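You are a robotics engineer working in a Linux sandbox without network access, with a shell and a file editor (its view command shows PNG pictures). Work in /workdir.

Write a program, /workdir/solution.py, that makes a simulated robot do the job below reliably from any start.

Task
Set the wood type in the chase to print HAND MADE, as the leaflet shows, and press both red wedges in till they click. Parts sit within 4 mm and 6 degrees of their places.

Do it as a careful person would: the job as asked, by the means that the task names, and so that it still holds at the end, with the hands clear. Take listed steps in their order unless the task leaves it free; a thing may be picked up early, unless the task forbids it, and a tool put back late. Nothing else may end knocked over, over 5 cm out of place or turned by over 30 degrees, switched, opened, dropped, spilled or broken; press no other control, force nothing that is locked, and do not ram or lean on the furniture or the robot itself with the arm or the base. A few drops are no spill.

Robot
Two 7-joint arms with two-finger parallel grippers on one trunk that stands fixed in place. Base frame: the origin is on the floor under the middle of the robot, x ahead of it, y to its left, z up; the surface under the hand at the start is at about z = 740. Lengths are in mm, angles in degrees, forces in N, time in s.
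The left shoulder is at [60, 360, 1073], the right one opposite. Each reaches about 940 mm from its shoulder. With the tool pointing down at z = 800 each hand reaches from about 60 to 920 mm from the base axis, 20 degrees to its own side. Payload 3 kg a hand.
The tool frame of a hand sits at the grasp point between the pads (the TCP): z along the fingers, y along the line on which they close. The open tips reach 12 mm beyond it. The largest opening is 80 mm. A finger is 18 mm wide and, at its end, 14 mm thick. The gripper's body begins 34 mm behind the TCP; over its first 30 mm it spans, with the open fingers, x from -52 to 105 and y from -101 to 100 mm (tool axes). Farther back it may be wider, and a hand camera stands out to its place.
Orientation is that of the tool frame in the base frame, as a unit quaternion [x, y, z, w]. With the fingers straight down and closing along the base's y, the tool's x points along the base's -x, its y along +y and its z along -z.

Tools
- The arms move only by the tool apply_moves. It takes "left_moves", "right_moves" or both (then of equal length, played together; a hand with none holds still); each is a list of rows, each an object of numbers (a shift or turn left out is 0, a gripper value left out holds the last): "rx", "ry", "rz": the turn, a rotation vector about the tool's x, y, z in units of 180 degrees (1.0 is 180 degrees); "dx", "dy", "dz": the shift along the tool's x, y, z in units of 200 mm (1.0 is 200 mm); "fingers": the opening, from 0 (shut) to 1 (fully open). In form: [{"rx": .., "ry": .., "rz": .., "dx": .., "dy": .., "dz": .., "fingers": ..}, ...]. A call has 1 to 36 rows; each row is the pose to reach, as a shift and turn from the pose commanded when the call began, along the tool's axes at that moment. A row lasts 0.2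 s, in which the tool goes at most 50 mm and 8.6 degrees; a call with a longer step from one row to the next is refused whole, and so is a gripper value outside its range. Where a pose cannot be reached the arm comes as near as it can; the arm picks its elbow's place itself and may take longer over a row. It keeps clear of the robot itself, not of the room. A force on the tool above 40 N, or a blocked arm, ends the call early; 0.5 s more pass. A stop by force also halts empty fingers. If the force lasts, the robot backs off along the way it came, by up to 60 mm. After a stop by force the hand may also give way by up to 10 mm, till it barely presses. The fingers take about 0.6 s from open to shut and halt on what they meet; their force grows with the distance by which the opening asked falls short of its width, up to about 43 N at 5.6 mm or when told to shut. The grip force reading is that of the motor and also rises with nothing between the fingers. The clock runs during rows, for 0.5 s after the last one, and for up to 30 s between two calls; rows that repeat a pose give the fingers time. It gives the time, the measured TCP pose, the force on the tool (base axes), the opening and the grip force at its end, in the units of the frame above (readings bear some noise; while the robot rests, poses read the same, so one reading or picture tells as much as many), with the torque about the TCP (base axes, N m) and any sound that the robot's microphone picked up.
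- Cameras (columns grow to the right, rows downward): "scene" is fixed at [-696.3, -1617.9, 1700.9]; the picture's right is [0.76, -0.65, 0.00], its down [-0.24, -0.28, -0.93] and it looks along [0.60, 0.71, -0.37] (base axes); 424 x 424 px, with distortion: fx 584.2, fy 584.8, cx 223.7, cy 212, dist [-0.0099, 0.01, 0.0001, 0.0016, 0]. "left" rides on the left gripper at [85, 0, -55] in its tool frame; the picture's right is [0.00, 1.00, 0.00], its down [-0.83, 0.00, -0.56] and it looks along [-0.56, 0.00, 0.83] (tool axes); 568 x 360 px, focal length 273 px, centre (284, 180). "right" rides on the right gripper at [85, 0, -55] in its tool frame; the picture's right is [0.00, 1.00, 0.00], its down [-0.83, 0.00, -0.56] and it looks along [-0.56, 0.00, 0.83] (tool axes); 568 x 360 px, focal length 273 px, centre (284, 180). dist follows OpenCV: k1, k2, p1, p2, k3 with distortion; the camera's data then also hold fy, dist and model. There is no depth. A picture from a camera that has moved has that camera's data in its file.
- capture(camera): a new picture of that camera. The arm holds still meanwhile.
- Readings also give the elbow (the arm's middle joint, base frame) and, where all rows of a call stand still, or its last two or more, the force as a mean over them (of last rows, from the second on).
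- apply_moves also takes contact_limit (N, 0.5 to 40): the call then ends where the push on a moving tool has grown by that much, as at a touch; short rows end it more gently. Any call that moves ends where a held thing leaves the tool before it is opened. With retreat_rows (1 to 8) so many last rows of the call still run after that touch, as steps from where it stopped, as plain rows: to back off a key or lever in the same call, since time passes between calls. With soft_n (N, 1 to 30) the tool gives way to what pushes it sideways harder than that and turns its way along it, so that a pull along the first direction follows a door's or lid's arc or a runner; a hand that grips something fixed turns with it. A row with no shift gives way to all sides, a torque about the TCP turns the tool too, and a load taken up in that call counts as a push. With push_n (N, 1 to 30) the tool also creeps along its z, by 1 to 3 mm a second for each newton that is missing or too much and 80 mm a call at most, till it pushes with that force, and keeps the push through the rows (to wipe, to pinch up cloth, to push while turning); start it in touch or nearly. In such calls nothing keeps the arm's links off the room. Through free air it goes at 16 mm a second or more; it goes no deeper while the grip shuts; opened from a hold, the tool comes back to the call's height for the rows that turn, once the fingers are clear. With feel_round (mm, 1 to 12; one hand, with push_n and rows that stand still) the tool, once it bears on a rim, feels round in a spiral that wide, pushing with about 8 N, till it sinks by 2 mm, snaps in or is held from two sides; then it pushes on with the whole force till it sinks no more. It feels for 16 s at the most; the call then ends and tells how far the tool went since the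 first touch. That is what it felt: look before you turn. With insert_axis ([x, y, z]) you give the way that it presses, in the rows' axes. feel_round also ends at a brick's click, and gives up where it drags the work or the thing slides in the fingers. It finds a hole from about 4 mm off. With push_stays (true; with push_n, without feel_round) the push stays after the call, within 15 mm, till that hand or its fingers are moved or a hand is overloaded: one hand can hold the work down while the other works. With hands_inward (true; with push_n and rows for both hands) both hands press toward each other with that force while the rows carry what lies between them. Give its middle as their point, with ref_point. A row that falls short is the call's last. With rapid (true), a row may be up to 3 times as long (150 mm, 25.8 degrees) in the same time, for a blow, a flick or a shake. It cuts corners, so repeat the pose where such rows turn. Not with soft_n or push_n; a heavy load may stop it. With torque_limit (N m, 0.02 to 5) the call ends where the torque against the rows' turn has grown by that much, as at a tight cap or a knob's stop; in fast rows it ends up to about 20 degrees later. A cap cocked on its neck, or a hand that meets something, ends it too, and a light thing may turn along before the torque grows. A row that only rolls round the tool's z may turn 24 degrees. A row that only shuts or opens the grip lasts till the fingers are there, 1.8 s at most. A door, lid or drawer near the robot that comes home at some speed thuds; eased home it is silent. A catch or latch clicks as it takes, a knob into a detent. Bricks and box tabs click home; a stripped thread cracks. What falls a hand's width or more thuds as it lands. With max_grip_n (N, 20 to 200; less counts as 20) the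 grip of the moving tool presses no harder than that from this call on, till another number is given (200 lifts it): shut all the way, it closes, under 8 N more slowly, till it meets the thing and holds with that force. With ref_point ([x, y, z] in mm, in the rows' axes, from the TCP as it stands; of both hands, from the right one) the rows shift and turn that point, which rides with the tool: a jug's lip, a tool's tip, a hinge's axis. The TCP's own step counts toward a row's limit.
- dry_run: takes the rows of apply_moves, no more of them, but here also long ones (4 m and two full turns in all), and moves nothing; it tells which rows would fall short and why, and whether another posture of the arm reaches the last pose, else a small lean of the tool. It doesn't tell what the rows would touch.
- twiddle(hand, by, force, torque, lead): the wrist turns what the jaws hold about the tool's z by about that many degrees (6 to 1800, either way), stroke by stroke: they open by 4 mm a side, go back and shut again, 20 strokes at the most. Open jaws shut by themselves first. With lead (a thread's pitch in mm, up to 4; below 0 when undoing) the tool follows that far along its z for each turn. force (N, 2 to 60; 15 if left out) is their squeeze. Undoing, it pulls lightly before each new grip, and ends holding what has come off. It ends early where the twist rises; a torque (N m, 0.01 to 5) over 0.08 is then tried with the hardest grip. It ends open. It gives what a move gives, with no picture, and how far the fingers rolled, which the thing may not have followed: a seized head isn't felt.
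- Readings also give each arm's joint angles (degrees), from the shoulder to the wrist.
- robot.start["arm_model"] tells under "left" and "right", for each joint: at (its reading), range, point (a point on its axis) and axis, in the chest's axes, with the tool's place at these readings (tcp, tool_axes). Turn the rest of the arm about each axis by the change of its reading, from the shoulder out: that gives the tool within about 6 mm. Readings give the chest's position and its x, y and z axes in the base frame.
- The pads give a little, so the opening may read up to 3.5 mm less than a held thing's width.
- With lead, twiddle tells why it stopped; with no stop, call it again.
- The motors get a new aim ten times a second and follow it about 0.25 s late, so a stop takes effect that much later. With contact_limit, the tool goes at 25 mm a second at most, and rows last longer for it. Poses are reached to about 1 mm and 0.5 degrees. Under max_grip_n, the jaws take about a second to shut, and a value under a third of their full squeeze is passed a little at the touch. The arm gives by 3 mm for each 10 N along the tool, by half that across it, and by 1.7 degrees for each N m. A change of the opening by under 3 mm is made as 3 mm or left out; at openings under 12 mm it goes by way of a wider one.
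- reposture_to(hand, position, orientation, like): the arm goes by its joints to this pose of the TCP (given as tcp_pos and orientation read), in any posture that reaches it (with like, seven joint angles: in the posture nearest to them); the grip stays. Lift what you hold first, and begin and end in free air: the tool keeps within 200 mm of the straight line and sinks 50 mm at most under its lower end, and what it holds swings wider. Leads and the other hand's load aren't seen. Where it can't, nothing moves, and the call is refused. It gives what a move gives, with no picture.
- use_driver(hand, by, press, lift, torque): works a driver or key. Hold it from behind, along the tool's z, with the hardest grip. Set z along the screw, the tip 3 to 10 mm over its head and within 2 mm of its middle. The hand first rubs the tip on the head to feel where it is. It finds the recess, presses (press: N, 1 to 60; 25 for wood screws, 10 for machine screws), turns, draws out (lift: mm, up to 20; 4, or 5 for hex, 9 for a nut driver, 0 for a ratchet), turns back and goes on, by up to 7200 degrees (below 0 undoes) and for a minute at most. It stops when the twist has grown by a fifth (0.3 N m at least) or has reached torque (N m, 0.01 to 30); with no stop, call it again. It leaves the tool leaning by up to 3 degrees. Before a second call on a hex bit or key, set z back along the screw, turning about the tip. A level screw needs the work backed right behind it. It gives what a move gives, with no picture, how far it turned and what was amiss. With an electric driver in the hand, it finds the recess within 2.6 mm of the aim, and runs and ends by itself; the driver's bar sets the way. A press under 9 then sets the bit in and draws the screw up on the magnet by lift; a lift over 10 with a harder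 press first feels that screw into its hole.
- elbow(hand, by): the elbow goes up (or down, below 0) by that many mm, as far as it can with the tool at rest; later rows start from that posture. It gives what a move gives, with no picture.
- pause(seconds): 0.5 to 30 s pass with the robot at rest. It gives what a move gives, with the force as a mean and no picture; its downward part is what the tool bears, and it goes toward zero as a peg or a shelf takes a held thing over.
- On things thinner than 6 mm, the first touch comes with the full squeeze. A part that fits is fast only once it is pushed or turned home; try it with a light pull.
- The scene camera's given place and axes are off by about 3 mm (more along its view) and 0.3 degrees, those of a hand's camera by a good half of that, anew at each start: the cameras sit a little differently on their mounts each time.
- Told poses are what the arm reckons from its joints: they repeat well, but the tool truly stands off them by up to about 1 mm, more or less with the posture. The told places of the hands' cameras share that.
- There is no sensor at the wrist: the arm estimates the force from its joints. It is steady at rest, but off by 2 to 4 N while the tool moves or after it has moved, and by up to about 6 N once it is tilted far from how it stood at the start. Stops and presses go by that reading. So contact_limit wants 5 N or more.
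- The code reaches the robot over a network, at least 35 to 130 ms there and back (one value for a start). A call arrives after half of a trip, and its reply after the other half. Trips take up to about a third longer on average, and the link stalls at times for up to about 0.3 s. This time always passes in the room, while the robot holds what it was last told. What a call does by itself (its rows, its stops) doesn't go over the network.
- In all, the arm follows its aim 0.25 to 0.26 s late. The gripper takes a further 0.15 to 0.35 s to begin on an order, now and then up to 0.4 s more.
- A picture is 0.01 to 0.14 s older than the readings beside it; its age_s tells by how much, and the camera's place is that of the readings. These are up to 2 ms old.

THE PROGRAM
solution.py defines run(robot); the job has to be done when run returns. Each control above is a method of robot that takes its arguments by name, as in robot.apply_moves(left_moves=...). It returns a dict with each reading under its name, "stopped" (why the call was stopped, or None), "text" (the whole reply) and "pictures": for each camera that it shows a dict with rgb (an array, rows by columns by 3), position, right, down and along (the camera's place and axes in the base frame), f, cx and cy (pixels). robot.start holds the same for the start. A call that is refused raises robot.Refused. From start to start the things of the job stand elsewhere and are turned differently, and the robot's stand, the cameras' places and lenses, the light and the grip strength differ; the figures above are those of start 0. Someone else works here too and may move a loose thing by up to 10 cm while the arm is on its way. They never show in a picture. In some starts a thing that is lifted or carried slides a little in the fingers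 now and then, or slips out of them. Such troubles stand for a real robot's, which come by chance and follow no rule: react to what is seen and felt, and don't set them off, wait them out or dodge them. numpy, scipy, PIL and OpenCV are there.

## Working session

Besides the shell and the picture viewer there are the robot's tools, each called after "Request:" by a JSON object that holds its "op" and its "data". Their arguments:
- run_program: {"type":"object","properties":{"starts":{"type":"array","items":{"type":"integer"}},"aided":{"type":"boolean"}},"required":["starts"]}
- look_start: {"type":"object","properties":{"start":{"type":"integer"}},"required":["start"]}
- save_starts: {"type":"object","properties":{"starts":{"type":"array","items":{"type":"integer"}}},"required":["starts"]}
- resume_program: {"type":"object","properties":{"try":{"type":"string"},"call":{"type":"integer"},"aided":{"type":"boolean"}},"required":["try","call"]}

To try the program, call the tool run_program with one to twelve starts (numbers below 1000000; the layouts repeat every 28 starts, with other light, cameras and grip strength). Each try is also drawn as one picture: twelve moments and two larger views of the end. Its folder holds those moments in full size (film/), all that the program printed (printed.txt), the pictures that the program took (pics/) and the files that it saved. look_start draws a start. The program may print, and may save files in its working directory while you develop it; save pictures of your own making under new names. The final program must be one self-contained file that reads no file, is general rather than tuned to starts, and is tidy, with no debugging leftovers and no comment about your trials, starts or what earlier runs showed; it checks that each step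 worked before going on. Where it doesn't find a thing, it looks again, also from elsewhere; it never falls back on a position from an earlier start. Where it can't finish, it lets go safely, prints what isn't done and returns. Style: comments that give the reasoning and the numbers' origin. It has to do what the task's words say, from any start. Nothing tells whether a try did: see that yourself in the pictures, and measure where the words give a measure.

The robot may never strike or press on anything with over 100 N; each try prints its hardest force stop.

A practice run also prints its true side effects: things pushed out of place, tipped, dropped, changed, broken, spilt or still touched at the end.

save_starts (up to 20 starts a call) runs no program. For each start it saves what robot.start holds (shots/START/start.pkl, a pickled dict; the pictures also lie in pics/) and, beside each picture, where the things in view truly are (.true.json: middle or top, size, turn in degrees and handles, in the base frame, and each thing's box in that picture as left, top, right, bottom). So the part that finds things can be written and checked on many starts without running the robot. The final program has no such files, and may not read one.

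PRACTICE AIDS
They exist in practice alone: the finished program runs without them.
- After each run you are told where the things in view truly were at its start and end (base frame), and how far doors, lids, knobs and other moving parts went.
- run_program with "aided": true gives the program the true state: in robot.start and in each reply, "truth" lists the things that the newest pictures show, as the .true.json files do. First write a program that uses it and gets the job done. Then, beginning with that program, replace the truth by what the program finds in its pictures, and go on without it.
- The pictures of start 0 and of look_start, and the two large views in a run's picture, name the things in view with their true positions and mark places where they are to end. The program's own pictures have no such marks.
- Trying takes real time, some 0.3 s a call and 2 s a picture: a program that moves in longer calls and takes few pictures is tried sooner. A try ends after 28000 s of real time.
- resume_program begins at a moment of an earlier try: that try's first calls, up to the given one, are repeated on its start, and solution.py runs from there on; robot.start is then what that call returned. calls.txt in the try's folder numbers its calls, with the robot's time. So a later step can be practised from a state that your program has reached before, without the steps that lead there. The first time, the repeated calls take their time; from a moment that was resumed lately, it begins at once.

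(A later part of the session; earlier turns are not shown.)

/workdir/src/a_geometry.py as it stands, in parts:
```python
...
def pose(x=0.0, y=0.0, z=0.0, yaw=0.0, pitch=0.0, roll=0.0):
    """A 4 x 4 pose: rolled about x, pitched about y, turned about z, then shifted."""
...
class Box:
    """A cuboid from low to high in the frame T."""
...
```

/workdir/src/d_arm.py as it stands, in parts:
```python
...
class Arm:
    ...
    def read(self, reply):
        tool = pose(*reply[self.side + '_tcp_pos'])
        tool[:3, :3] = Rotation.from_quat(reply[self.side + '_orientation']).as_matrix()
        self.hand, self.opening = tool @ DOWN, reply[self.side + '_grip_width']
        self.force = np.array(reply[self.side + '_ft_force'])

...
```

```bash
cd /workdir && cat src/b_vision.py src/c_finders.py
```

```text
# ---------------------------------------------------------------------------------------------------------------
# Pictures
# ---------------------------------------------------------------------------------------------------------------
# Hues are (log R/G, log B/G) less the table's own, which takes out brightness and the camera's colour cast.
HUES = {'table': (0.0, 0.0), 'grey': (0.20, 0.14), 'block': (0.34, -0.14), 'bar': (0.49, -0.19),
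        'wedge': (1.0, 0.02), 'stick': (-0.21, 0.44), 'leaf': (-0.27, -0.17)}
GLARING = {'wedge': (0.62, 0.07), 'stick': (-0.03, 0.32)}   # glare draws a hue halfway to grey
LABEL = {name: number for number, name in enumerate(HUES)}
UNSEEN = 255

# The hand camera as drawn: at (85, 0, -55) in the tool frame, leaning 34.2 degrees toward the fingers.
MOUNT = pose(85, 0, -55, pitch=-34.21) @ pose(yaw=90)
PAD_HALF, TIP, FINGER_THICK = 9.0, 12.0, 14.0
# Two seams between a black pad and its white finger, in the tool frame, y counted from the pad's face.
SEAMS = (((8.75, 8.92, 9.75), (8.75, 9.33, -5.57)), ((8.54, 8.2, -5.6), (-8.59, 8.12, -5.6)))


def finger_outline(opening, side):
    """Corners, in the tool frame, of the two convex pieces of a finger: its tip and its shank."""
    tip = itertools.product((-PAD_HALF, PAD_HALF), (0, FINGER_THICK), (-6, TIP))
    shank = [(x, y, z) for x in (-10.5, 10.5) for y, z in ((7, -6), (15, -6), (8, -40), (27, -30), (27, -42))]
    return [np.array([(x, side * (opening / 2 + y), z) for x, y, z in piece]) for piece in (tip, shank)]


def log_hue(rgb):
    level = np.log(cv2.GaussianBlur(rgb, (0, 0), 0.8) + 6)   # the 6 keeps the grain of dark pixels down
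    return np.dstack([level[..., 0] - level[..., 1], level[..., 2] - level[..., 1]])


def table_hue(pictures):
    """The table fills most of a picture from above, and is the only large green thing."""
    hues = np.vstack([log_hue(p['rgb'].astype(np.float32))[:240:3, ::3].reshape(-1, 2) for p in pictures])
    return np.median(hues[hues.sum(1) < np.percentile(hues.sum(1), 25) + 0.12], axis=0)


class View:
    """One picture of a hand camera, with the tool's pose and a colour label for each pixel."""

    def __init__(self, picture, tool, mount, opening, cast):
        self.rgb = picture['rgb'].astype(np.float32)
        self.f, self.centre = picture['f'], np.array([picture['cx'], picture['cy']]) - 0.5
        self.tool, self.camera = tool, tool @ mount
        self.eye, self.to_camera = self.camera[:3, 3], inverse(self.camera)
        self.hue = log_hue(self.rgb) - cast.astype(np.float32)
        names, hues = zip(*HUES.items(), *GLARING.items())
        nearest = np.argmin([((self.hue - np.float32(hue)) ** 2).sum(2) for hue in hues], axis=0)
        self.label = np.uint8([LABEL[name] for name in names])[nearest]
        fingers = np.zeros(self.label.shape, np.uint8)
        for side in (-1, 1):
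            for piece in finger_outline(opening, side):
                fingers |= self.silhouette(apply(tool, piece))
        self.label[cv2.dilate(fingers, np.ones((5, 5), np.uint8)) > 0] = UNSEEN
        # Edges are sought in brightness and in two colour differences; the latter count double, since shade
        # does not change them.
        r, g, b = np.moveaxis(self.rgb * np.exp(-np.float32([cast[0], 0, cast[1]])), 2, 0)
        self.channels = np.dstack([(r + g + b) / 3, 2 * (r - g), 2 * (b - g)])
        self.wood = r - 0.7 * b   # high on bare wood; low on a letter, even where it glares, and on the leaf

    def project(self, points):
        local = apply(self.to_camera, points)
        return self.centre + self.f * local[..., :2] / np.maximum(local[..., 2:], 1.0)

    def on_plane(self, pixels, z):
        """Where the rays through these pixels meet the level plane at z."""
        pixels = np.asarray(pixels, float)
        rays = np.concatenate([(pixels - self.centre) / self.f, np.ones_like(pixels[..., :1])], -1)
        rays = rays @ self.camera[:3, :3].T
        return self.eye + rays * (z - self.eye[2]) / np.minimum(rays[..., 2:], -0.05)

    def sample(self, image, pixels):
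        pixels = pixels.astype(np.float32)
        if image.dtype == np.uint8:
            return cv2.remap(image, pixels[..., 0], pixels[..., 1], cv2.INTER_NEAREST, borderValue=UNSEEN)
        return cv2.remap(image, pixels[..., 0], pixels[..., 1], cv2.INTER_LINEAR, borderMode=cv2.BORDER_REPLICATE)

    def labels_at(self, points):
        return self.sample(self.label, self.project(points)[None])[0]

    def steepness(self, point):
        """The angle at which the camera looks down on a point."""
        return float(np.degrees(np.arcsin((self.eye[2] - point[2]) / np.linalg.norm(self.eye - point))))

    def plan(self, places, z):
        """The labels at a grid of places (x, y) on the level plane at z."""
        return self.sample(self.label, self.project(lifted(places, z)))

    def ground(self, cell, reach):
        """A grid of places over the table in the picture, no farther from the camera than reach."""
        height, width = self.label.shape
        corners = self.on_plane([(0, 0), (width, 0), (0, height), (width, height)], TABLE)[:, :2]
        corners = np.clip(corners, self.eye[:2] - reach, self.eye[:2] + reach)
        return grid(corners.min(0), corners.max(0), cell)

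    def silhouette(self, corners):
        mask = np.zeros(self.label.shape, np.uint8)
        pixels = np.clip(self.project(corners), -4000, 4000)
        cv2.fillConvexPoly(mask, cv2.convexHull(np.round(pixels * 16).astype(np.int32)), 1, shift=4)
        return mask


class Edges:
    """Points along a thing's edges, each with its direction, a direction into the thing and the hue there."""

    def __init__(self, lines, spacing):
        rows = []
        for start, end, inward, hue, brighter in lines:
            start, end = np.array(start, float), np.array(end, float)
            length = np.linalg.norm(end - start)
            for along in np.linspace(1.5, length - 1.5, max(2, int(length / spacing))):
                rows.append((start + (end - start) * along / length, (end - start) / length, inward, hue, brighter))
        self.points, self.along, self.inward, self.hue, self.brighter = (np.array(c, float) for c in zip(*rows))


def box_edges(part, T, eye):
    """The edges of a part that show from the eye: its outline, and the creases round its top face."""
    x, y, z = part.size
    low, high = np.array([-x / 2, -y / 2, 0]), np.array([x / 2, y / 2, z])
    eye = apply(inverse(T), eye)
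    axes, lines = np.eye(3), []
    for a, b, c in ((0, 1, 2), (1, 2, 0), (2, 0, 1)):
        for side_b, side_c in itertools.product((-1, 1), repeat=2):
            start = low.copy()
            start[b], start[c] = (high if side_b > 0 else low)[b], (high if side_c > 0 else low)[c]
            faces_b, faces_c = side_b * (eye[b] - start[b]) > 0, side_c * (eye[c] - start[c]) > 0
            if faces_b != faces_c:
                inward = -side_c * axes[c] if faces_b else -side_b * axes[b]
                lines.append((start, start + axes[a] * part.size[a], inward, HUES[part.kind], False))
            elif faces_b and a != 2:
                inward = -side_b * axes[b] if c == 2 else -side_c * axes[c]
                lines.append((start, start + axes[a] * part.size[a], inward, HUES[part.kind], True))
    return Edges(lines, 1.5)


def chase_edges():
    """Both borders of the rim's top, which is brighter than the walls below it, and the red patches."""
    lines = []
    for (x, y), way, short in ((np.subtract(OUTER, 0.8), -1, 5), (INNER, 1, 0)):   # the outside is rounded off
        for s in (-1, 1):
            lines.append(((short - x, s * y, RIM), (x - short, s * y, RIM), (0, way * s, 0), HUES['grey'], True))
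            lines.append(((s * x, short - y, RIM), (s * x, y - short, RIM), (way * s, 0, 0), HUES['grey'], True))
    (near, far), z = MARK_Y, FLOOR + 0.7
    for middle in POCKETS:
        left, right = middle - MARK_HALF, middle + MARK_HALF
        lines.append(((left, far, z), (right, far, z), (0, -1, 0), HUES['wedge'], False))
        lines.append(((left, near, z), (left, far, z), (1, 0, 0), HUES['wedge'], False))
        lines.append(((right, near, z), (right, far, z), (-1, 0, 0), HUES['wedge'], False))
    return Edges(lines, 2.0)


CHASE_EDGES = chase_edges()


def seek_edges(view, pixels, normals, edges, keep, reach):
    """For each model point, the offset along its normal to the picture's best edge, and that edge's contrast."""
    offsets = np.arange(-reach - 2.5, reach + 2.6, 0.5)
    lines = pixels[:, None] + normals[:, None] * offsets[None, :, None]
    sideways = normals[:, None, ::-1] * (1, -1)
    profile = sum(view.sample(view.channels, lines + s * sideways) for s in (-1, 0, 1))
    profile /= profile[..., :1].mean(1, keepdims=True) + 15
    step = (profile[:, 3:-1] - profile[:, 1:-3] + 0.5 * (profile[:, 4:] - profile[:, :-4])) / 1.5
    light = np.where(edges.brighter[keep, None] > 0, np.maximum(step[..., 0], 0), step[..., 0])
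    contrast = np.sqrt(light ** 2 + step[..., 1] ** 2 + step[..., 2] ** 2)
    offsets = offsets[2:-2]
    wrong_hue = np.linalg.norm(view.sample(view.hue, lines[:, 2:-2] + 2 * normals[:, None])
                               - edges.hue[keep, None], axis=2)
    wrong_hue /= 0.12 + 0.3 * np.linalg.norm(np.nan_to_num(edges.hue[keep, None]), axis=2)
    merit = np.sqrt(contrast) / (1 + np.nan_to_num(wrong_hue) ** 4) / (1 + (offsets / reach) ** 2)
    peak = (contrast[:, 1:-1] >= contrast[:, :-2]) & (contrast[:, 1:-1] > contrast[:, 2:])
    rows, best = np.arange(len(pixels)), np.argmax(merit[:, 1:-1] * peak, axis=1) + 1
    before, top, after = (contrast[rows, best + k] for k in (-1, 0, 1))
    fine = 0.25 * (before - after) / np.minimum(before - 2 * top + after, -1e-6)
    good = peak[rows, best - 1] & ~(wrong_hue[rows, best] > 1.3)
    bleed = 0.28 * step[rows, best, 0] / (top + 1e-9)   # blur carries the brighter side this far over the edge
    return offsets[best] + np.clip(fine, -0.25, 0.25) + bleed, top * good


def fit_edges(view, edges, T, leeway, hiding=(), reaches=(6, 4, 2.5, 2), masked=True):
    """Move the pose T till the model's edges lie on the picture's.

    leeway says how far each of the six freedoms (in T's own axes) may be off; 0 holds it.  Returns the pose, the
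    share of the unhidden points that found their edge, and the uncertainty that is left in each freedom.
    """
    leeway, total = np.array(leeway, float), np.zeros(6)
    spread, support = leeway, 0.0
    for reach in reaches:
        now = nudged(T, total)
        points = apply(now, edges.points)
        pixels = view.project(points)
        along = view.project(points + edges.along @ now[:3, :3].T) - pixels
        normals = along[:, ::-1] * (1, -1) / (np.linalg.norm(along, axis=1, keepdims=True) + 1e-9)
        inward = view.project(points + edges.inward @ now[:3, :3].T) - pixels
        normals *= np.where((normals * inward).sum(1, keepdims=True) < 0, -1, 1)
        keep = (pixels > 3).all(1) & (pixels < np.array(view.label.shape[::-1]) - 4).all(1)
        if masked:
            keep &= view.labels_at(points) != UNSEEN
        for box in hiding:
            keep &= ~box.hides(view.eye, points)
        if keep.sum() < 8:
            return T, 0.0, leeway
        pixels, normals = pixels[keep], normals[keep]
        offset, contrast = seek_edges(view, pixels, normals, edges, keep, reach)
        slopes = np.array([((view.project(apply(nudged(now, 0.01 * unit), edges.points[keep])) - pixels)
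                            * normals).sum(1) / 0.01 for unit in np.eye(6)]).T * leeway
        trust = np.clip((contrast - 0.04) / 0.2, 0, 1)
        drift, step = total / np.maximum(leeway, 1e-9), np.zeros(6)
        for scale in np.geomspace(reach / 2, max(0.5, reach / 6), 6):
            # Neighbours on one edge share their error, so each point counts as if it were 2 px uncertain.
            weight = trust / (1 + ((offset - slopes @ step) / scale) ** 2) ** 2 / 2.0 ** 2
            normal = slopes.T @ (slopes * weight[:, None]) + np.eye(6)
            step = np.linalg.solve(normal, slopes.T @ (weight * offset) - drift)
        total += step * leeway
        support = float(np.mean((np.abs(offset - slopes @ step) < 1.0) & (contrast > 0.06)))
        spread = np.sqrt(np.diag(np.linalg.inv(normal))) * leeway
    return nudged(T, total), support, spread


def true_mount(picture, opening, cast):
    """Where the camera really sits, from the seams between the black pads and the white fingers.

    The seams lie where the work is done, so a small turn of the camera, which this cannot see, does no harm.
    """
    lines, no_hue = [], (np.nan, np.nan)
    for s in (-1, 1):
        for start, end in SEAMS:
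            start, end = ((x, s * (opening / 2 + y), z) for x, y, z in (start, end))
            lines.append((start, end, (0, s, 0), no_hue, True))
    edges = Edges(lines, 0.5)
    view = View(picture, np.eye(4), MOUNT, opening, cast)
    light = np.log(cv2.GaussianBlur(view.channels[..., 0], (0, 0), 1.5) + 10)
    shifts = np.array(list(itertools.product(np.arange(-5, 5.1), np.arange(-5, 5.1), np.arange(-8, 8.1))))
    shifts = shifts @ MOUNT[:3, :3].T
    white, black = (view.sample(light, view.project(edges.points + shifts[:, None] + way * edges.inward))
                    for way in (1, -1))
    rough = shifts[np.argmax(np.minimum(white - black, 0.7).sum(1))]
    T, support, _ = fit_edges(view, edges, pose(*rough), (3, 3, 3, 0, 0, 0), reaches=(4, 2, 2), masked=False)
    return -T[:3, 3], support


# ---------------------------------------------------------------------------------------------------------------
# Finding things
# ---------------------------------------------------------------------------------------------------------------
def draw_glyph(name, scale=10):
    """The raised part of a block's face as a mask, scale pixels to the mm; rows run along y."""
    def pixels(points):
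        return np.round((np.array(points) + (14, 20)) * scale).astype(np.int32)

    mask, field = np.zeros((2, 40 * scale + 1, 28 * scale + 1), np.uint8)
    if name == 'leaf':
        cv2.fillPoly(mask, [pixels(LEAF_HALF + [(-x, y) for x, y in LEAF_HALF[::-1]])], 1)
    else:
        cv2.polylines(mask, [pixels(stroke) for stroke in STROKES[name]], False, 1, round(STROKE * scale))
    cv2.rectangle(field, pixels((-11.5, -17)), pixels((11.5, 17)), 1, -1)
    return mask & field


def unit_rows(rows):
    rows = rows - rows.mean(-1, keepdims=True)
    return rows / (np.linalg.norm(rows, axis=-1, keepdims=True) + 1e-6)


# A face is compared with the glyphs every 2 mm, halfway up the relief.
FACE = lifted(grid((-13, -19), (13, 19), 2.0).reshape(-1, 2), SIZES['block'][2] + RELIEF / 2)
BARE = np.array([1 - cv2.GaussianBlur(np.float32(draw_glyph(name)), (0, 0), 10)[10::20, 10::20].ravel()
                 for name in GLYPHS])
FACES = unit_rows(BARE)
WOODS = (LABEL['block'], LABEL['bar'])


def read_faces(view, poses):
    """How well a block at each of these poses matches each glyph: 1 at best, below 0.6 where there is none."""
    pixels = view.project(np.einsum('nij,kj->nki', poses[:, :3, :3], FACE) + poses[:, None, :3, 3])
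    wood_share = np.isin(view.sample(view.label, pixels), WOODS) @ ((BARE > 0.9).T / (BARE > 0.9).sum(1))
    return unit_rows(view.sample(view.wood, pixels)) @ FACES.T * np.minimum(wood_share / 0.85, 1) ** 2


def read_block(view, T, slack=2.0):
    """The best reading of a block that stands at T either way round, give or take slack mm and 3 degrees a mm."""
    turns = np.array([T @ pose(yaw=flip + 3 * turn) for flip in (0, 180) for turn in np.arange(-slack, slack + 0.5)])
    shifts = grid((-slack, -slack), (slack, slack), 1.0).reshape(-1, 2)
    poses = np.concatenate([pose(*shift) @ turns for shift in shifts])
    scores = read_faces(view, poses)
    where, glyph = np.unravel_index(scores.argmax(), scores.shape)
    return Part(GLYPHS[glyph], poses[where], float(scores.max()))


def find_blocks(view, z):
    """Upright blocks that stand at the height z: the glyphs are tried wherever there is enough wood."""
    level = z + FACE[0, 2]
    reach = 1.25 * (view.eye[2] - level)   # seen more aslant, the relief hides too much of the face
    places = view.ground(1.0, reach + 25)
    pixels = view.project(lifted(places, level))
    wood, labels = view.sample(view.wood, pixels), view.sample(view.label, pixels)
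    likely = cv2.blur(np.float32(np.isin(labels, WOODS)), (29, 29)) > 0.33
    likely &= cv2.blur(np.float32(labels == UNSEEN), (29, 29)) < 0.05
    likely &= np.linalg.norm(places - view.eye[:2], axis=2) < reach
    rows, columns = (26 + 2 * index for index in np.nonzero(likely[26:-26:2, 26:-26:2]))
    if not len(rows):
        return []
    spots, yaws, scores = places[rows, columns], np.arange(0, 180, 10.0), []
    for yaw in yaws:
        right, up = np.round(apply(pose(yaw=yaw), FACE)[:, :2]).astype(int).T
        seen = wood.take((rows * wood.shape[1] + columns)[:, None] + up * wood.shape[1] + right)
        scores.append((unit_rows(seen) @ np.vstack([FACES, FACES[:, ::-1]]).T).max(1))
    best, turn = np.max(scores, axis=0), yaws[np.argmax(scores, axis=0)]
    tried, blocks = [], []
    while best.max() > 0.55:
        i = best.argmax()
        tried.append(read_block(view, pose(*spots[i], z, turn[i])))
        best[np.linalg.norm(spots - spots[i], axis=1) < 7] = 0
    for block in sorted(tried, key=lambda block: -block.score):
        if block.score > 0.68 and all(distance(block.T, other.T) > 24 for other in blocks):
            blocks.append(block)
    return blocks


def match_rectangles(layers, places, yaws):
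    """The best place and turn of a pattern.  Each layer is a map of evidence with its rectangles and weights."""
    cell = places[0, 1, 0] - places[0, 0, 0]
    half = max(np.hypot(*np.maximum(np.abs(low), np.abs(high))) for _, shapes in layers for low, high, _ in shapes)
    half = np.ceil(half / cell) * cell
    offsets = lifted(grid((-half, -half), (half, half), cell), 0)
    best = (-np.inf, None, None)
    for yaw in yaws:
        local = apply(pose(yaw=-yaw), offsets)[..., :2]
        score = 0
        for evidence, shapes in layers:
            kernel = sum(weight * np.clip(np.minimum(local - low, high - local) / cell + 0.5, 0, 1).prod(2)
                         for low, high, weight in shapes)
            score = score + cv2.filter2D(evidence, -1, np.float32(kernel * cell ** 2), borderType=cv2.BORDER_CONSTANT)
        if score.max() > best[0]:
            best = (float(score.max()), places.reshape(-1, 2)[score.argmax()], yaw)
    return best


def find_plain(view, z, kind):
    """Bars, sticks or wedges that lie at the height z.

    A place lies under a thing only if the thing's colour shows there both at its top and at its foot; that
    takes the side faces out of the outline.
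    """
    x, y, height = SIZES[kind]
    places = view.ground(2.0, 2 * (view.eye[2] - z))
    top, foot = view.plan(places, z + height - 1), view.plan(places, z + 2)
    colours = [LABEL[kind]] + ([LABEL['block']] if kind == 'bar' else [])
    under = np.isin(top, colours) & np.isin(foot, colours)
    beside = ~(np.isin(top, colours + [UNSEEN]) & np.isin(foot, colours + [UNSEEN]))
    evidence = np.float32(under * np.where(top == LABEL[kind], 1.0, 0.3) - beside)
    count, patches, boxes, _ = cv2.connectedComponentsWithStats(np.uint8(under & (top == LABEL[kind])))
    shapes = [((-x / 2, -y / 2), (x / 2, y / 2), 1.5), ((-x / 2 - 4, -y / 2 - 4), (x / 2 + 4, y / 2 + 4), -0.5)]
    found = []
    for left, up, wide, high, cells in boxes[1:]:
        crop = np.s_[max(up - 20, 0):up + high + 20, max(left - 20, 0):left + wide + 20]
        while 0.25 < cells * 4 / (x * y) < 4:
            score, place, yaw = match_rectangles([(evidence[crop], shapes)], places[crop], np.arange(0, 180, 360 / x))
            score /= x * y + 0.5 * ((x + 8) * (y + 8) - x * y)
            if score < 0.45:
                break
            found.append(Part(kind, pose(*place, z, yaw), score))
            taken = found[-1].box().gap(lifted(places[crop], z + 5)) < 2
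            evidence[crop][taken] = -1
            cells -= taken.sum()
    return found


def find_chase(views, places):
    """The chase, from its grey rim with table round it; the red in the pockets tells which way it faces."""
    def evidence(name, z):
        labels = np.array([view.plan(places, TABLE + z) for view in views])
        seen = (labels != UNSEEN).sum(0)
        return np.float32((2.0 * (labels == LABEL[name]).sum(0) - seen) / np.maximum(seen, 1))

    outer, inner = np.array(OUTER), np.array(INNER)
    rim = [(-outer, outer, 1), (-inner, inner, -1)]
    round_it = [(-outer - 20, outer + 20, 1), (-outer - 8, outer + 8, -1)]
    marks = [((x - MARK_HALF, MARK_Y[0]), (x + MARK_HALF, MARK_Y[1]), 3) for x in POCKETS]
    layers = [(evidence('grey', RIM), rim), (evidence('table', RIM / 2), round_it),
              (np.maximum(evidence('wedge', FLOOR) + 0.7, 0), marks)]
    score, place, yaw = match_rectangles(layers, places, np.arange(0, 360, 4))
    return pose(*place, TABLE, yaw), score / (4 * (outer.prod() - inner.prod()))


def find_leaflet(views):
    """The room that the leaflet takes up.  Its foot is where no picture shows the table, but something pale."""
    places = grid((600, -600), (1200, 600), 3.0)
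    labels = np.array([view.plan(places, TABLE) for view in views])
    table = (labels == LABEL['table']).any(0)
    evidence = np.float32((labels == LABEL['grey']).any(0) & ~table) - table
    shapes = [((0, -LEAFLET_HALF), (60, LEAFLET_HALF), 2), ((-20, -LEAFLET_HALF - 20), (60, LEAFLET_HALF + 20), -1)]
    _, place, yaw = match_rectangles([(evidence, shapes)], places, np.arange(-20, 20.1, 1))
    return Box(pose(*place, TABLE, yaw, LEAFLET_LEAN), (0, -LEAFLET_HALF, -150), (300, LEAFLET_HALF, 300))
```

```bash
cd /workdir && cat src/d_arm.py src/e_bench.py
```

```text
# ---------------------------------------------------------------------------------------------------------------
# The arms.  A hand's pose is that of its tool, turned over so that z points up: y is the line on which the
# fingers close, and the camera stands out toward -x.
# ---------------------------------------------------------------------------------------------------------------
DOWN = pose(pitch=180)
ROW_TIME, ROW_TURN = 0.2, 8.0
BRISK, EASY, SLOW = 220.0, 120.0, 25.0   # mm/s: on the way, near things, and where something may be touched
# The wrist lies 207 mm behind the TCP and 88 mm to the shoulder's side of it, and gets 720 mm from the shoulder.
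# It bends up by 33 degrees and turns 164 either way from its middle; some of that is kept to spare.
WRIST_BACK, WRIST_ASIDE, WRIST_REACH, WRIST_BEND, WRIST_TURN = 207.0, 88.0, 720.0, -26.0, 150.0


def hand_points(opening):
    """Points on the underside of a hand and on its fingers, in the hand's frame."""
    # A finger grows thicker by a fifth of the height above its pad.
    fingers = [(x, side * (opening / 2 + share * (FINGER_THICK + max(z - 4, 0) / 5)), z)
               for side in (-1, 1) for share in (0, 1 / 3, 2 / 3, 1) for x in np.linspace(-PAD_HALF, PAD_HALF, 5)
               for z in (-TIP, -6, 0, 8, 16)]
    # The body is a slab that tapers toward the fingers; the camera stands out on one side, a small box on the other.
    body = [(x, y, z) for thick, wide, z in ((24, 92, 34), (32, 102, 43), (32, 102, 70), (32, 102, 100))
            for x in (-thick, 0, thick) for y in np.linspace(-wide, wide, 15)]
    camera = [(x, y, z) for x in (-105, -90, -75, -55, 52) for y in (-20, 0, 20) for z in (38, 80)]
    return np.array(fingers + body + camera)


class Arm:
    def __init__(self, robot, side):
        self.robot, self.side, self.sign = robot, side, 1 if side == 'left' else -1
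        self.shoulder = np.array([60.0, 360.0 * self.sign, 1073.0])
        self.rest = pose(340, 440 * self.sign, 1100)   # high up beside the shoulder, out of the other arm's way
        self.mount, self.cast = MOUNT, np.zeros(2)
        self.read(robot.start)
        self.aim = self.hand
        # A picture tells where its camera was, with a fixed error that shows while the arm is at rest.
        self.told_off = robot.start['pictures'][side]['position'] - (self.hand @ DOWN @ MOUNT)[:3, 3]

    def read(self, reply):
        tool = pose(*reply[self.side + '_tcp_pos'])
        tool[:3, :3] = Rotation.from_quat(reply[self.side + '_orientation']).as_matrix()
        self.hand, self.opening = tool @ DOWN, reply[self.side + '_grip_width']
        self.force = np.array(reply[self.side + '_ft_force'])

    def bearing(self, hand):
        x, y = hand[:2, 3] - self.shoulder[:2]
        return float(np.degrees(np.arctan2(y, x)))

    def twist(self, hand):
        """About how far the last joint stands from its middle."""
        return wrap(heading(hand) - self.bearing(hand) + 45 * self.sign)

    def stretch(self, hand):
        """How far the wrist lies from the shoulder."""
        arm = hand[:3, 3] + WRIST_BACK * hand[:3, 2] - self.shoulder
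        along = arm @ hand[:3, 2]
        return float(np.hypot(along, np.sqrt(arm @ arm - along ** 2) - WRIST_ASIDE))

    def bend(self, hand):
        """About how far the wrist is bent down from the forearm's line; the arm's links are 327 and 393 mm long."""
        span = min(self.stretch(hand), 719.0)
        outward = pose(yaw=self.bearing(hand))[:3, 0]
        lean = -np.arcsin(hand[:3, 2] @ outward)
        wrist = hand[2, 3] + WRIST_BACK * hand[2, 2] - WRIST_ASIDE * np.sin(lean)
        forearm = (np.arcsin(np.clip((self.shoulder[2] - wrist) / span, -1, 1))
                   + np.arccos(min((393 ** 2 + span ** 2 - 327 ** 2) / (2 * 393 * span), 1)))
        return float(78 - np.degrees(forearm + lean))

    def reaches(self, hand, spare=10.0):
        return (self.stretch(hand) < WRIST_REACH - spare and abs(self.twist(hand)) < WRIST_TURN
                and self.bend(hand) > WRIST_BEND)

    def line(self, start, goal, speed=BRISK):
        """A pose for each row of a straight move.  The hand turns the way round that its last joint allows."""
        turn = self.twist(goal) - self.twist(start) + wrap(self.bearing(goal) - self.bearing(start))
        first, last = (difference(pose(*T[:3, 3], heading(T)), T) for T in (start, goal))
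        shift = goal[:3, 3] - start[:3, 3]
        rows = max(np.linalg.norm(shift) / (speed * ROW_TIME),
                   np.hypot(turn, np.linalg.norm(last - first)) / (ROW_TURN * min(1, speed / EASY)), 1)
        return [nudged(pose(*(start[:3, 3] + share * shift), heading(start) + share * turn),
                       first + share * (last - first)) for share in np.linspace(0, 1, int(np.ceil(rows)) + 1)[1:]]

    def go(self, *goals, speed=BRISK, opening=None, wait=0, **options):
        """Move through the goals, then wait some rows.  Returns why the move was cut short, or None."""
        poses = [self.aim]
        for goal in goals:
            poses += self.line(poses[-1], goal, speed)
        poses = poses[1:] + poses[-1:] * wait
        while poses:
            rows = []
            for hand in poses[:36]:
                step = difference(self.aim @ DOWN, hand @ DOWN)
                if np.linalg.norm(step[3:]) > 170:   # a rotation vector would flip over at 180 degrees
                    break
                row = dict(zip(('dx', 'dy', 'dz', 'rx', 'ry', 'rz'), map(float, step / np.repeat((200, 180), 3))))
                rows.append(row if opening is None else dict(row, fingers=float(min(opening / 80, 1))))
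            reply = self.robot.apply_moves(**{self.side + '_moves': rows}, **options)
            self.read(reply)
            self.told = reply['text']
            stopped = reply['stopped'] or ('out of reach' if 'out of reach' in reply['text'] else None)
            if stopped:   # the robot then takes the pose that it got to as its aim
                self.aim = self.hand
                return stopped
            self.aim, poses = poses[len(rows) - 1], poses[len(rows):]
        return None

    def picture(self):
        """A picture of the hand's camera, and the tool's pose as it was taken."""
        picture = self.robot.capture(camera=self.side)['pictures'][self.side]
        camera = pose(*(picture['position'] - self.told_off))
        axes = np.array([picture['right'], picture['down'], picture['along']]).T
        camera[:3, :3] = Rotation.from_matrix(axes).as_matrix()
        return picture, camera @ inverse(MOUNT)

    def look(self, opening=None):
        return View(*self.picture(), self.mount, self.opening if opening is None else opening, self.cast)

    def calibrate(self, pictures):
        """Learn the camera's colour cast and true place from pictures of the table, taken with open fingers."""
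        self.cast = table_hue(pictures)
        shifts = [true_mount(picture, self.opening, self.cast) for picture in pictures]
        shifts = [shift for shift, support in shifts if support > 0.5]
        if shifts:
            self.mount = pose(*np.median(shifts, axis=0)) @ MOUNT
# ---------------------------------------------------------------------------------------------------------------
# What is known of the table
# ---------------------------------------------------------------------------------------------------------------
def same_thing(a, b):
    """Whether two sightings take up the same room."""
    return min(a.box().gap(b.T[:3, 3] + (0, 0, 8)), b.box().gap(a.T[:3, 3] + (0, 0, 8))) < 3


def share_of(view, points, name):
    return float(np.mean(view.labels_at(points) == LABEL[name]))


def on_table(view, part):
    """Whether table shows on most sides of a sighting, as it doesn't round the floor's boards or a printed part."""
    ways = np.array([(x, y) for x in (-1, 0, 1) for y in (-1, 0, 1) if x or y])
    places = ways[:, None] * (part.size[:2] / 2 + np.arange(5, 50, 5)[:, None])
    labels = view.sample(view.label, view.project(apply(part.T, lifted(places, 0))))
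    return np.isin(labels, (LABEL['table'], UNSEEN)).any(1).sum() > 5


def top_face(part):
    half = part.size[:2] / 2 - 2
    return apply(part.T, lifted(grid(-half, half, 4.0).reshape(-1, 2), part.size[2]))


def refine(view, part, hiding=()):
    """A sighting, fitted to the picture's edges.  A block's face is read again where its edges say it is."""
    T, support, _ = fit_edges(view, box_edges(part, part.T, view.eye), part.T, (4, 4, 0.7, 0, 0, 4), hiding)
    if support < 0.4:
        return part
    if part.kind == 'block':
        return read_block(view, T, 0.0)
    return Part(part.name, T, part.score)


class Bench:
    def __init__(self):
        self.chase = self.leaflet = None
        self.loose, self.set = [], []   # a set part's pose is kept in the chase's frame

    def note(self, view):
        """Bring the list of loose parts up to date.  Returns those that this picture shows."""
        found = find_blocks(view, TABLE) + [part for kind in ('bar', 'stick', 'wedge')
                                            for part in find_plain(view, TABLE, kind)]
        whole_chase = Box(self.chase, (-OUTER[0], -OUTER[1], -5), (*OUTER, RIM))
        found = [refine(view, part) for part in found if whole_chase.gap(part.T[:3, 3]) > 0
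                 and on_table(view, part) and self.before_leaflet(part.T[:3, 3]) > 0]
        for part in found:
            part.score *= min(1.0, 250 / np.linalg.norm(part.T[:3, 3] - view.eye))   # a near sighting is worth more
        self.loose = [old for old in self.loose if share_of(view, top_face(old), 'table') < 0.6]
        for part in found:
            rivals = [old for old in self.loose if same_thing(old, part)]
            if all(part.score > old.score - 0.05 or old.kind != part.kind for old in rivals):
                self.loose = [old for old in self.loose if old not in rivals] + [part]
        return found

    def before_leaflet(self, points):
        return self.leaflet.gap(points)

    def set_boxes(self):
        return [part.box(self.chase @ part.T) for part in self.set]

    def obstacles(self, but=None):
        return [part.box() for part in self.loose if part is not but] + self.set_boxes() + chase_boxes(self.chase)

    def room(self, points, but=None):
        """The least distance of these points from the leaflet and from the things on the table."""
        low = points[points[:, 2] < TABLE + 60]
        gaps = [self.before_leaflet(points).min() - 4]   # the leaflet's place is less well known
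        if len(low):
            middle, radius = low.mean(0), np.linalg.norm(low - low.mean(0), axis=1).max()
            gaps += [box.gap(low).min() for box in self.obstacles(but) if box.gap(middle) < radius + 15]
        return min(gaps)

    def follow_chase(self, view, hiding=()):
        """Fit the chase to a picture.  False if it is not where it was."""
        level = pose(*self.chase[:2, 3], TABLE, heading(self.chase))
        hiding = list(hiding) + self.set_boxes() + chase_boxes(level)[1:]
        T, support, spread = fit_edges(view, CHASE_EDGES, level, (4, 4, 0.8, 0.25, 0.25, 2), hiding, (10, 6, 3, 2))
        self.last_fit = (support, spread)
        if support < 0.45 or spread[:2].max() > 1.5:
            return False
        self.chase = T
        return True
```

```bash
cd /workdir && cat src/f_job.py; cat dev/rec.py dev/mk.sh
```

```text
# ---------------------------------------------------------------------------------------------------------------
# The job
# ---------------------------------------------------------------------------------------------------------------
CARRY = 36.0        # a carried part's underside, over the table: 8 mm above the type in the chase
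SLIDE = RIM + 2.0   # at this height a part clears the rim, but can be pushed against its taller neighbours
HOVER = 55.0        # the hand looks at a part from this far above its grip
NIP = 0.6           # a part is pushed this far past its neighbour's face; arm and chase give way by that much
# How high the fingertips are on a part that is to be set.  They have to stay over the rim; on a bar they have to
# stay over the type beside it, so a bar is held by its top and falls the last 12 mm.
TIP_HEIGHT = {'block': 11.0, 'stick': 11.0, 'wedge': 11.0, 'bar': 12.5}
DEEP = 4.0          # the fingertips' height on a part that is only moved on the table


class Trouble(Exception):
    """A step went wrong, and may be tried again."""


class Slot:
    """A part's place in the chase, and the way into it as poses in the chase's frame.

    The chase leaves 1 or 2 mm of play, about as much as camera and arm may be off.  So a part comes down beside
    its place, at start, and is pushed to end, against what is already there, before it goes down to the floor.
    """

    def __init__(self, name, x, y, start, end, yaw=0.0):
        self.name, self.T = name, pose(x, y, FLOOR, yaw)
        self.above, self.end = pose(*start, CARRY - FLOOR) @ self.T, pose(*end) @ self.T
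        self.way = [pose(*shift, SLIDE - FLOOR) @ self.T for shift in (start, end)]
        if name == 'stick':   # it has no neighbour, so its far end is dipped under the rim's top and pushed there
            def dipped(shift, tilt):
                return pose(*shift, 6) @ self.T @ pose(65.5, pitch=tilt) @ pose(-65.5)
            self.way = [dipped(start, 5), dipped(end, 5), dipped(end, 0)]


def leaflet_steps():
    """The slots in the leaflet's order.  Type is set mirrored, so each line reads from the side stick leftward."""
    block_x = [48.0 - 28.0 * i for i in range(5)]
    # The second line is set down 20 mm short, which leaves room for a finger behind it; its bar pushes it home.
    return ([Slot('stick', 71, 0, (-3, -4), (0, 0.5 + NIP), yaw=90)]
            + [Slot(name, x, 46, (-3, -2.5), (NIP, -2.5)) for name, x in zip(('H', 'A', 'N', 'D', 'leaf'), block_x)]
            + [Slot('bar', -8, 18, (-3, -7), (NIP, NIP))]
            + [Slot(name, x, -10, (-3, -20), (NIP, -20)) for name, x in zip(('leaf', 'M', 'A', 'D', 'E'), block_x)]
            + [Slot('bar', -8, -38, (-3, -24), (NIP, NIP))]
            + [Slot('wedge', x, -55, (0, -3), (0, 0)) for x in POCKETS])


class Grip:
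    """A way to hold a part: the hand's pose in the part's frame."""

    def __init__(self, part, for_setting, turn, along, pitch, roll):
        self.width, self.rolled = part.size[0 if turn % 180 else 1], roll != 0
        self.span = self.width + 12 * abs(np.sin(np.radians(roll)))   # what the fingers have to straddle
        T = pose(yaw=turn) @ pose(along, pitch=pitch, roll=roll)
        lowest = apply(T, [(x, y * (self.span / 2 + 3 + FINGER_THICK), -TIP)
                           for x in (-PAD_HALF, PAD_HALF) for y in (-1, 1)])[:, 2].min()
        aside = -3.0 if for_setting and part.kind == 'wedge' else 0.0   # keeps the fingers off the bar beside it
        self.T = pose(0, aside, (TIP_HEIGHT[part.kind] if for_setting else DEEP) - lowest) @ T
        self.cost = abs(pitch) + 1.5 * abs(roll) + 40 * abs(along) / part.size[1 if turn % 180 else 0]
        # To look at the part, the hand stays high enough for its camera to look down at 48 degrees or more.
        eye = (self.T @ DOWN @ MOUNT)[:3, 3] - (0, 0, part.size[2])
        self.hover = pose(z=max(HOVER, 1.1 * np.hypot(*eye[:2]) - eye[2])) @ self.T


def grips_for(part, for_setting):
    """Grips, the plainest first.  A leaning hand reaches farther and keeps off the leaflet.

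    Pitched, its pads still lie flat on the part.  Rolled, they don't, which is good enough only on the table.
    """
    long = part.kind in ('bar', 'stick')
    if for_setting:
        choices = ((90, 270) if part.kind == 'wedge' else (0, 180), (0, -20, 20) if long else (0,),
                   range(-15, 16, 5), (0,))
    else:
        choices = (range(0, 360, 180 if long else 90), range(-50, 51, 25) if long else (0, -5, 5),
                   range(-40, 41, 10), range(-20, 21, 10))
    return sorted((Grip(part, for_setting, *choice) for choice in itertools.product(*choices)),
                  key=lambda grip: grip.cost)


class Job:
    def __init__(self, robot):
        self.robot, self.bench = robot, Bench()
        self.arms = [Arm(robot, 'left'), Arm(robot, 'right')]

    # -- Getting about ------------------------------------------------------------------------------------------
    def route(self, arm, goal, start=None, load=None):
        """Waypoints to a goal, or None.  Far out or near the leaflet, the hand draws back before it turns."""
        start = arm.aim if start is None else start
        points = hand_points(80)[::3] if load is None else np.vstack([hand_points(80)[::3], load.corners()])
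        for back in (0, 40, 80, 130, 200):
            stops = [pose(-back * np.cos(np.radians(arm.bearing(T))), -back * np.sin(np.radians(arm.bearing(T)))) @ T
                     for T in (start, goal) if back] + [goal]
            poses = [T for a, b in zip([start] + stops, stops) for T in arm.line(a, b)]
            least = min([8.0] + [self.bench.before_leaflet(apply(T, points)).min() - 1 for T in (start, goal)])
            if all(arm.stretch(T) < WRIST_REACH and self.bench.before_leaflet(apply(T, points)).min() > least
                   for T in poses):
                return stops
        return None

    def travel(self, arm, goal, load=None, **options):
        for other in self.arms:
            if other is not arm and distance(other.aim, other.rest) > 20:
                self.park(other)
        stops = self.route(arm, goal, load=load)
        if stops is None:
            raise Trouble('no way there')
        stopped = arm.go(*stops, wait=1, **options)
        if stopped:
            raise Trouble(stopped)

    def park(self, arm):
        arm.go(*(self.route(arm, arm.rest) or [arm.rest]), opening=80)

    # -- Looking round ------------------------------------------------------------------------------------------
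    def survey(self):
        """Eight pictures from 260 mm up cover the table; the camera is tipped to look nearly straight down."""
        views = []
        for arm in self.arms:
            self.park(arm)
        for arm in self.arms:
            shots = []
            for x, y in ((480, 400), (480, 135), (740, 135), (740, 400)):
                self.travel(arm, pose(x, y * arm.sign, TABLE + 260, pitch=19), opening=80)
                shots.append(arm.picture())
            arm.calibrate([picture for picture, _ in shots])
            views += [View(*shot, arm.mount, arm.opening, arm.cast) for shot in shots]
        self.bench.chase, score = find_chase(views, grid((250, -500), (1000, 500), 4.0))
        self.bench.leaflet = find_leaflet(views)
        for view in views:
            self.bench.note(view)

    # -- Choosing -----------------------------------------------------------------------------------------------
    def leeway(self, arm, part, T, grip):
        """How much room there is for an arm to take a part at T with this grip, or to leave it there."""
        hand = T @ grip.T
        if not (arm.reaches(hand, spare=5) and arm.reaches(T @ grip.hover, spare=5)):
            return -1.0
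        return min(self.bench.room(apply(hand, hand_points(grip.span + 6)), but=part),
                   (WRIST_REACH - arm.stretch(hand)) / 3)

    def can_set(self, arm, slot, grip):
        hands = [self.bench.chase @ T @ grip.T for T in [slot.above, *slot.way, slot.end]]
        return (all(map(arm.reaches, hands))
                and self.bench.before_leaflet(apply(hands[-1], hand_points(grip.width))).min() > 8)

    def direct_ways(self, part, T, slot):
        """Ways to take a part from T straight to its slot, as (arm, the part's pose, grip), the plainest first."""
        lies = [T, T @ pose(yaw=180)] if part.name in SAME_BOTH_WAYS else [T]
        for grip in grips_for(part, True):
            ways = [(arm, lie, grip) for arm in self.arms if self.can_set(arm, slot, grip)
                    for lie in lies if self.leeway(arm, part, lie, grip) > 2.5]
            yield from sorted(ways, key=lambda way: self.effort(*way, self.bench.chase @ slot.T))

    def effort(self, arm, T, grip, goal):
        """Long reaches and wide turns of the wrist count against a way, and so does a change of arms."""
        ends = (T @ grip.T, goal @ grip.T)
        return (sum(max(arm.stretch(hand) - 600, 0) for hand in ends) + abs(arm.twist(ends[0]) - arm.twist(ends[1])) / 4
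                + 30 * (distance(arm.aim, arm.rest) < 20))

    def way_round(self, part, slot):
        """An arm and a grip that take a part to a free place, from which it can go straight to its slot."""
        places = grid((400, -420), (730, 420), 30.0).reshape(-1, 2)
        detour = sum(np.linalg.norm(places - T[:2, 3], axis=1) for T in (part.T, part.T, self.bench.chase))
        gaps = np.min([box.gap(lifted(places, TABLE + 3)) for box in self.bench.obstacles(but=part)], axis=0)
        places = [places[i] for i in np.argsort(detour) if gaps[i] > 45]
        holds = [(self.leeway(arm, part, part.T, grip), arm, grip) for grip in grips_for(part, False) for arm in self.arms]
        holds = sorted((hold for hold in holds if hold[0] > 0), key=lambda hold: hold[2].cost - 8 * min(hold[0], 6))
        holds = [hold[1:] for hold in holds]
        outline = top_face(part) - (0, 0, part.size[2] - 3)
        outline = apply(inverse(part.T), outline)
        for place, turn in itertools.product(places, (0, 45, -45, 90, -90)):
            T = pose(*place, TABLE, heading(part.T) + turn)
            hold = next((hold for hold in holds[:6] if self.leeway(hold[0], part, T, hold[1]) > 6), None)
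            if hold and self.bench.room(apply(T, outline), but=part) > 12 and any(self.direct_ways(part, T, slot)):
                return (*hold, T)
        return None

    def choose(self, slot):
        """Which part to fetch for a slot, and how: (part, arm, grip, place on the table or None for the slot)."""
        parts = sorted((part for part in self.bench.loose if part.name == slot.name),
                       key=lambda part: distance(part.T, self.bench.chase))
        for part in parts:
            for arm, part.T, grip in self.direct_ways(part, part.T, slot):
                return part, arm, grip, None
        for part in parts:
            way = self.way_round(part, slot)
            if way:
                return (part, *way)
        raise Trouble('out of reach' if parts else 'not found')

    # -- Handling -----------------------------------------------------------------------------------------------
    def pick_up(self, part, arm, grip):
        """Look at a part from just above, and take it.  False if it is no longer where it was."""
        self.travel(arm, part.T @ grip.hover, opening=80)
        seen = [new for new in self.bench.note(arm.look()) if new.name == part.name and distance(new.T, part.T) < 12]
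        self.bench.loose = [old for old in self.bench.loose if old is not part]
        if not seen:
            return False
        T, part = part.T, seen[0]
        self.bench.loose = [old for old in self.bench.loose if not same_thing(old, part)] + [part]
        if part.name in SAME_BOTH_WAYS and abs(wrap(heading(part.T) - heading(T))) > 90:
            part.T = part.T @ pose(yaw=180)
        hand = part.T @ grip.T
        if abs(wrap(heading(part.T) - heading(T))) > 12:
            return False
        opening = next((grip.span + extra for extra in ((8, 6) if grip.rolled else (14, 11, 8, 6))
                        if self.bench.room(apply(hand, hand_points(grip.span + extra)), but=part) > 3), grip.span + 5)
        stopped = (arm.go(pose(z=part.size[2] + 6 - DEEP) @ hand, speed=EASY, opening=opening, wait=3)
                   or arm.go(hand, speed=SLOW, contact_limit=10))
        if stopped:
            raise Trouble(stopped)
        arm.go(hand, opening=0, wait=2)
        if not grip.width - 4.5 < arm.opening < grip.span + 1.5:
            raise Trouble('the fingers closed to %.1f mm' % arm.opening)
        self.bench.loose.remove(part)
        stopped = arm.go(pose(z=CARRY) @ hand, speed=EASY)
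        if stopped:
            raise Trouble(stopped)
        return True

    def measure_hold(self, arm, part, grip):
        """Look at the part in the fingers.  Returns the picture, and the hand's pose in the part's frame."""
        view = arm.look(grip.width)
        hand = view.tool @ DOWN
        T = hand @ inverse(grip.T)
        # The pads fix the part along the line on which they close; it can slide and turn between them.
        across_y = abs(grip.T[1, 1]) > 0.5
        leeway = (3, 0.3, 3, 0.3, 4, 0.3) if across_y else (0.3, 3, 3, 4, 0.3, 0.3)
        T, support, spread = fit_edges(view, box_edges(part, T, view.eye), T, leeway, reaches=(12, 8, 4, 2.5))
        self.last_hold = (difference(hand @ inverse(grip.T), T), support, spread)
        return view, inverse(T) @ hand

    def let_go(self, arm, grip):
        arm.go(arm.aim, opening=grip.span + 5, wait=2)
        arm.go(pose(z=HOVER) @ arm.aim, speed=EASY)

    def put_down(self, part, arm, grip, T):
        self.travel(arm, pose(z=CARRY) @ T @ grip.T, part.box(inverse(grip.T)), speed=EASY)
        _, hold = self.measure_hold(arm, part, grip)
        arm.go(pose(z=8) @ T @ hold, speed=EASY)
        arm.go(pose(z=0.5) @ T @ hold, speed=SLOW, contact_limit=8)
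        self.let_go(arm, grip)
        self.bench.loose.append(Part(part.name, T, 0.5))

    def put_in(self, part, arm, grip, slot):
        bench = self.bench
        self.travel(arm, bench.chase @ slot.above @ grip.T, part.box(inverse(grip.T)), speed=EASY)
        view, hold = self.measure_hold(arm, part, grip)
        if not bench.follow_chase(view, [part.box(view.tool @ DOWN @ inverse(hold))]):
            raise Trouble('the chase is not where it was')
        sag = pose(*(arm.aim - view.tool @ DOWN)[:3, 3])
        fingers = hand_points(grip.width + 5)
        solid = chase_boxes(np.eye(4)) + [other.box() for other in bench.set]
        drop = next(z for z in np.arange(0.5, 30, 0.5)
                    if min(box.gap(apply(pose(z=z) @ slot.end @ hold, fingers)).min() for box in solid) > 0.9)
        way = [pose(z=max(0, FLOOR + drop - SLIDE)) @ T for T in slot.way] + [pose(z=drop) @ slot.end]
        hands = [sag @ bench.chase @ T @ hold for T in way]
        stopped = arm.go(hands[0], speed=SLOW, contact_limit=8)
        stopped = stopped or arm.go(*hands[1:-1], speed=SLOW, wait=1)
        stopped = stopped or arm.go(hands[-1], speed=SLOW, contact_limit=10)
        log(part.name, 'drop', drop, stopped, (arm.hand - hands[-1])[:3, 3].round(1), 'hold', *self.last_hold, 'chase', *bench.last_fit, bench.chase[:3, 3], heading(bench.chase))
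        self.let_go(arm, grip)
        arm.look()
        bench.set.append(Part(part.name, slot.end))
        if part.kind == 'bar':
            for other in bench.set:
                other.T[1, 3] = 46 if other.kind == 'block' and other.T[1, 3] > 20 else -10 if other.kind == 'block' else other.T[1, 3]

    def fill(self, slot):
        for attempt in range(6):
            part, arm, grip, place = self.choose(slot)
            if not self.pick_up(part, arm, grip):
                continue
            if place is not None:
                self.put_down(part, arm, grip, place)
                continue
            self.put_in(part, arm, grip, slot)
            return
        raise Trouble('gave up')


def run(robot):
    job = Job(robot)
    job.survey()
    for slot in leaflet_steps():
        job.fill(slot)
    for arm in job.arms:
        job.park(arm)


# ======================= development only: recorder =======================
import pickle, traceback, time
np.set_printoptions(suppress=True, precision=2, linewidth=200)
LOGF = None
def log(*a):
    print(*a, file=LOGF, flush=True)
class Rec:
    def __init__(s, robot):
        s.r, s.start, s.Refused, s.calls, s.truth = robot, robot.start, robot.Refused, [], robot.start.get('truth', [])
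    def __getattr__(s, name):
        def call(**k):
            o = getattr(s.r, name)(**k)
            s.calls.append((name, k, {a: b for a, b in o.items()}))
            if name == 'capture':
                s.truth = o.get('truth') or []
                ch = [t for t in s.truth if 'chase' in t['name']]
                if ch:
                    C = pose(*ch[0]['centre'][:2], TABLE, ch[0]['yaw']); ins = [(t, apply(inverse(C), t['centre'])) for t in s.truth]
                    log('   #%d pic' % len(s.calls), ch[0]['centre'][:2], ch[0]['yaw'], '; '.join('%s %.0f,%.0f,%.0f y%.0f' % (t['name'].replace('letter ', '').replace(' block', '').split()[-1], *p, wrap(t['yaw'] - ch[0]['yaw'], 180)) for t, p in ins if abs(p[0]) < 95 and abs(p[1]) < 81 and t is not ch[0]))
                else: log('   #%d pic' % len(s.calls))
            if name == 'apply_moves':
                h = 'left' if 'left_moves' in k else 'right'
                extra = {a: b for a, b in o.items() if a not in s.start and a != 'truth' and 'joints allow' not in a and 'mean force' not in a and 'stopped in' not in a}
                log('   #%d t%.0f %s n%d' % (len(s.calls), o['t'], h[0], len(k[h + '_moves'])), o[h + '_tcp_pos'], 'F', o[h + '_ft_force'], 'w', o[h + '_grip_width'], 'j', [round(j) for j in o[h + '_joint angles']], (o['stopped'] or '')[:90], extra or '')
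            return o
        return call
_run = run
def run(robot):
    global LOGF, REC
    LOGF = open('log.txt', 'w'); REC = Rec(robot)
    try:
        globals().get('trial', _run)(REC)
    except Exception:
        log(traceback.format_exc()); print(traceback.format_exc()[-300:])
    pickle.dump(({a: b for a, b in robot.start.items()}, REC.calls), open('rec.pkl', 'wb'))
#!/bin/bash
# mk.sh [tail files]: builds solution.py
cd /workdir; python3 - "$@" <<'PY'
import glob,sys
s='\n\n'.join(open(f).read() for f in sorted(glob.glob('src/*.py')))
for f in sys.argv[1:]: s+='\n'+open(f).read()
open('solution.py','w').write(s); compile(s,'solution.py','exec')
PY
```

```bash
cd /workdir && python3 - <<'E'
s=open('src/e_bench.py').read()
s=s.replace("""        self.chase = self.leaflet = None
""","""        self.chase, self.leaflet = None, Box(pose(2000), (0, 0, 0), (1, 1, 1))   # out of the way till it is seen
""")
open('src/e_bench.py','w').write(s)
E
dev/mk.sh dev/rec.py; ls runs; cat dev/lays.py | head -50
```

```text
003_start0
004_start0
005_start0
005_start3
005_start5
006_start3
007_start3
008_start3
009_start5
from ft import *
import os
def layout(s):
    V,parts,C=startviews(s); st=pickle.load(open(f'/workdir/shots/{s}/start.pkl','rb'))
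    class R: start=st
    j=Job(R); b=j.bench; b.chase=C; b.loose=parts; fn=f'/tmp/lay{s}.pkl'
    if not os.path.exists(fn):
        L=find_leaflet([v for _,v in V]); ex=[]
        for v in V:
            for f in find_blocks(v[1],TABLE):
                if f.score>0.8 and not any(same_thing(f,p) for p in parts+ex) and on_table(v[1],f): ex.append(f)
        pickle.dump((L.T,[(f.name,f.T) for f in ex]),open(fn,'wb'))
    T,ex=pickle.load(open(fn,'rb')); parts+=[Part(*e) for e in ex]
    b.leaflet=Box(T,(0,-LEAFLET_HALF,-150),(300,LEAFLET_HALF,300)); return j
```

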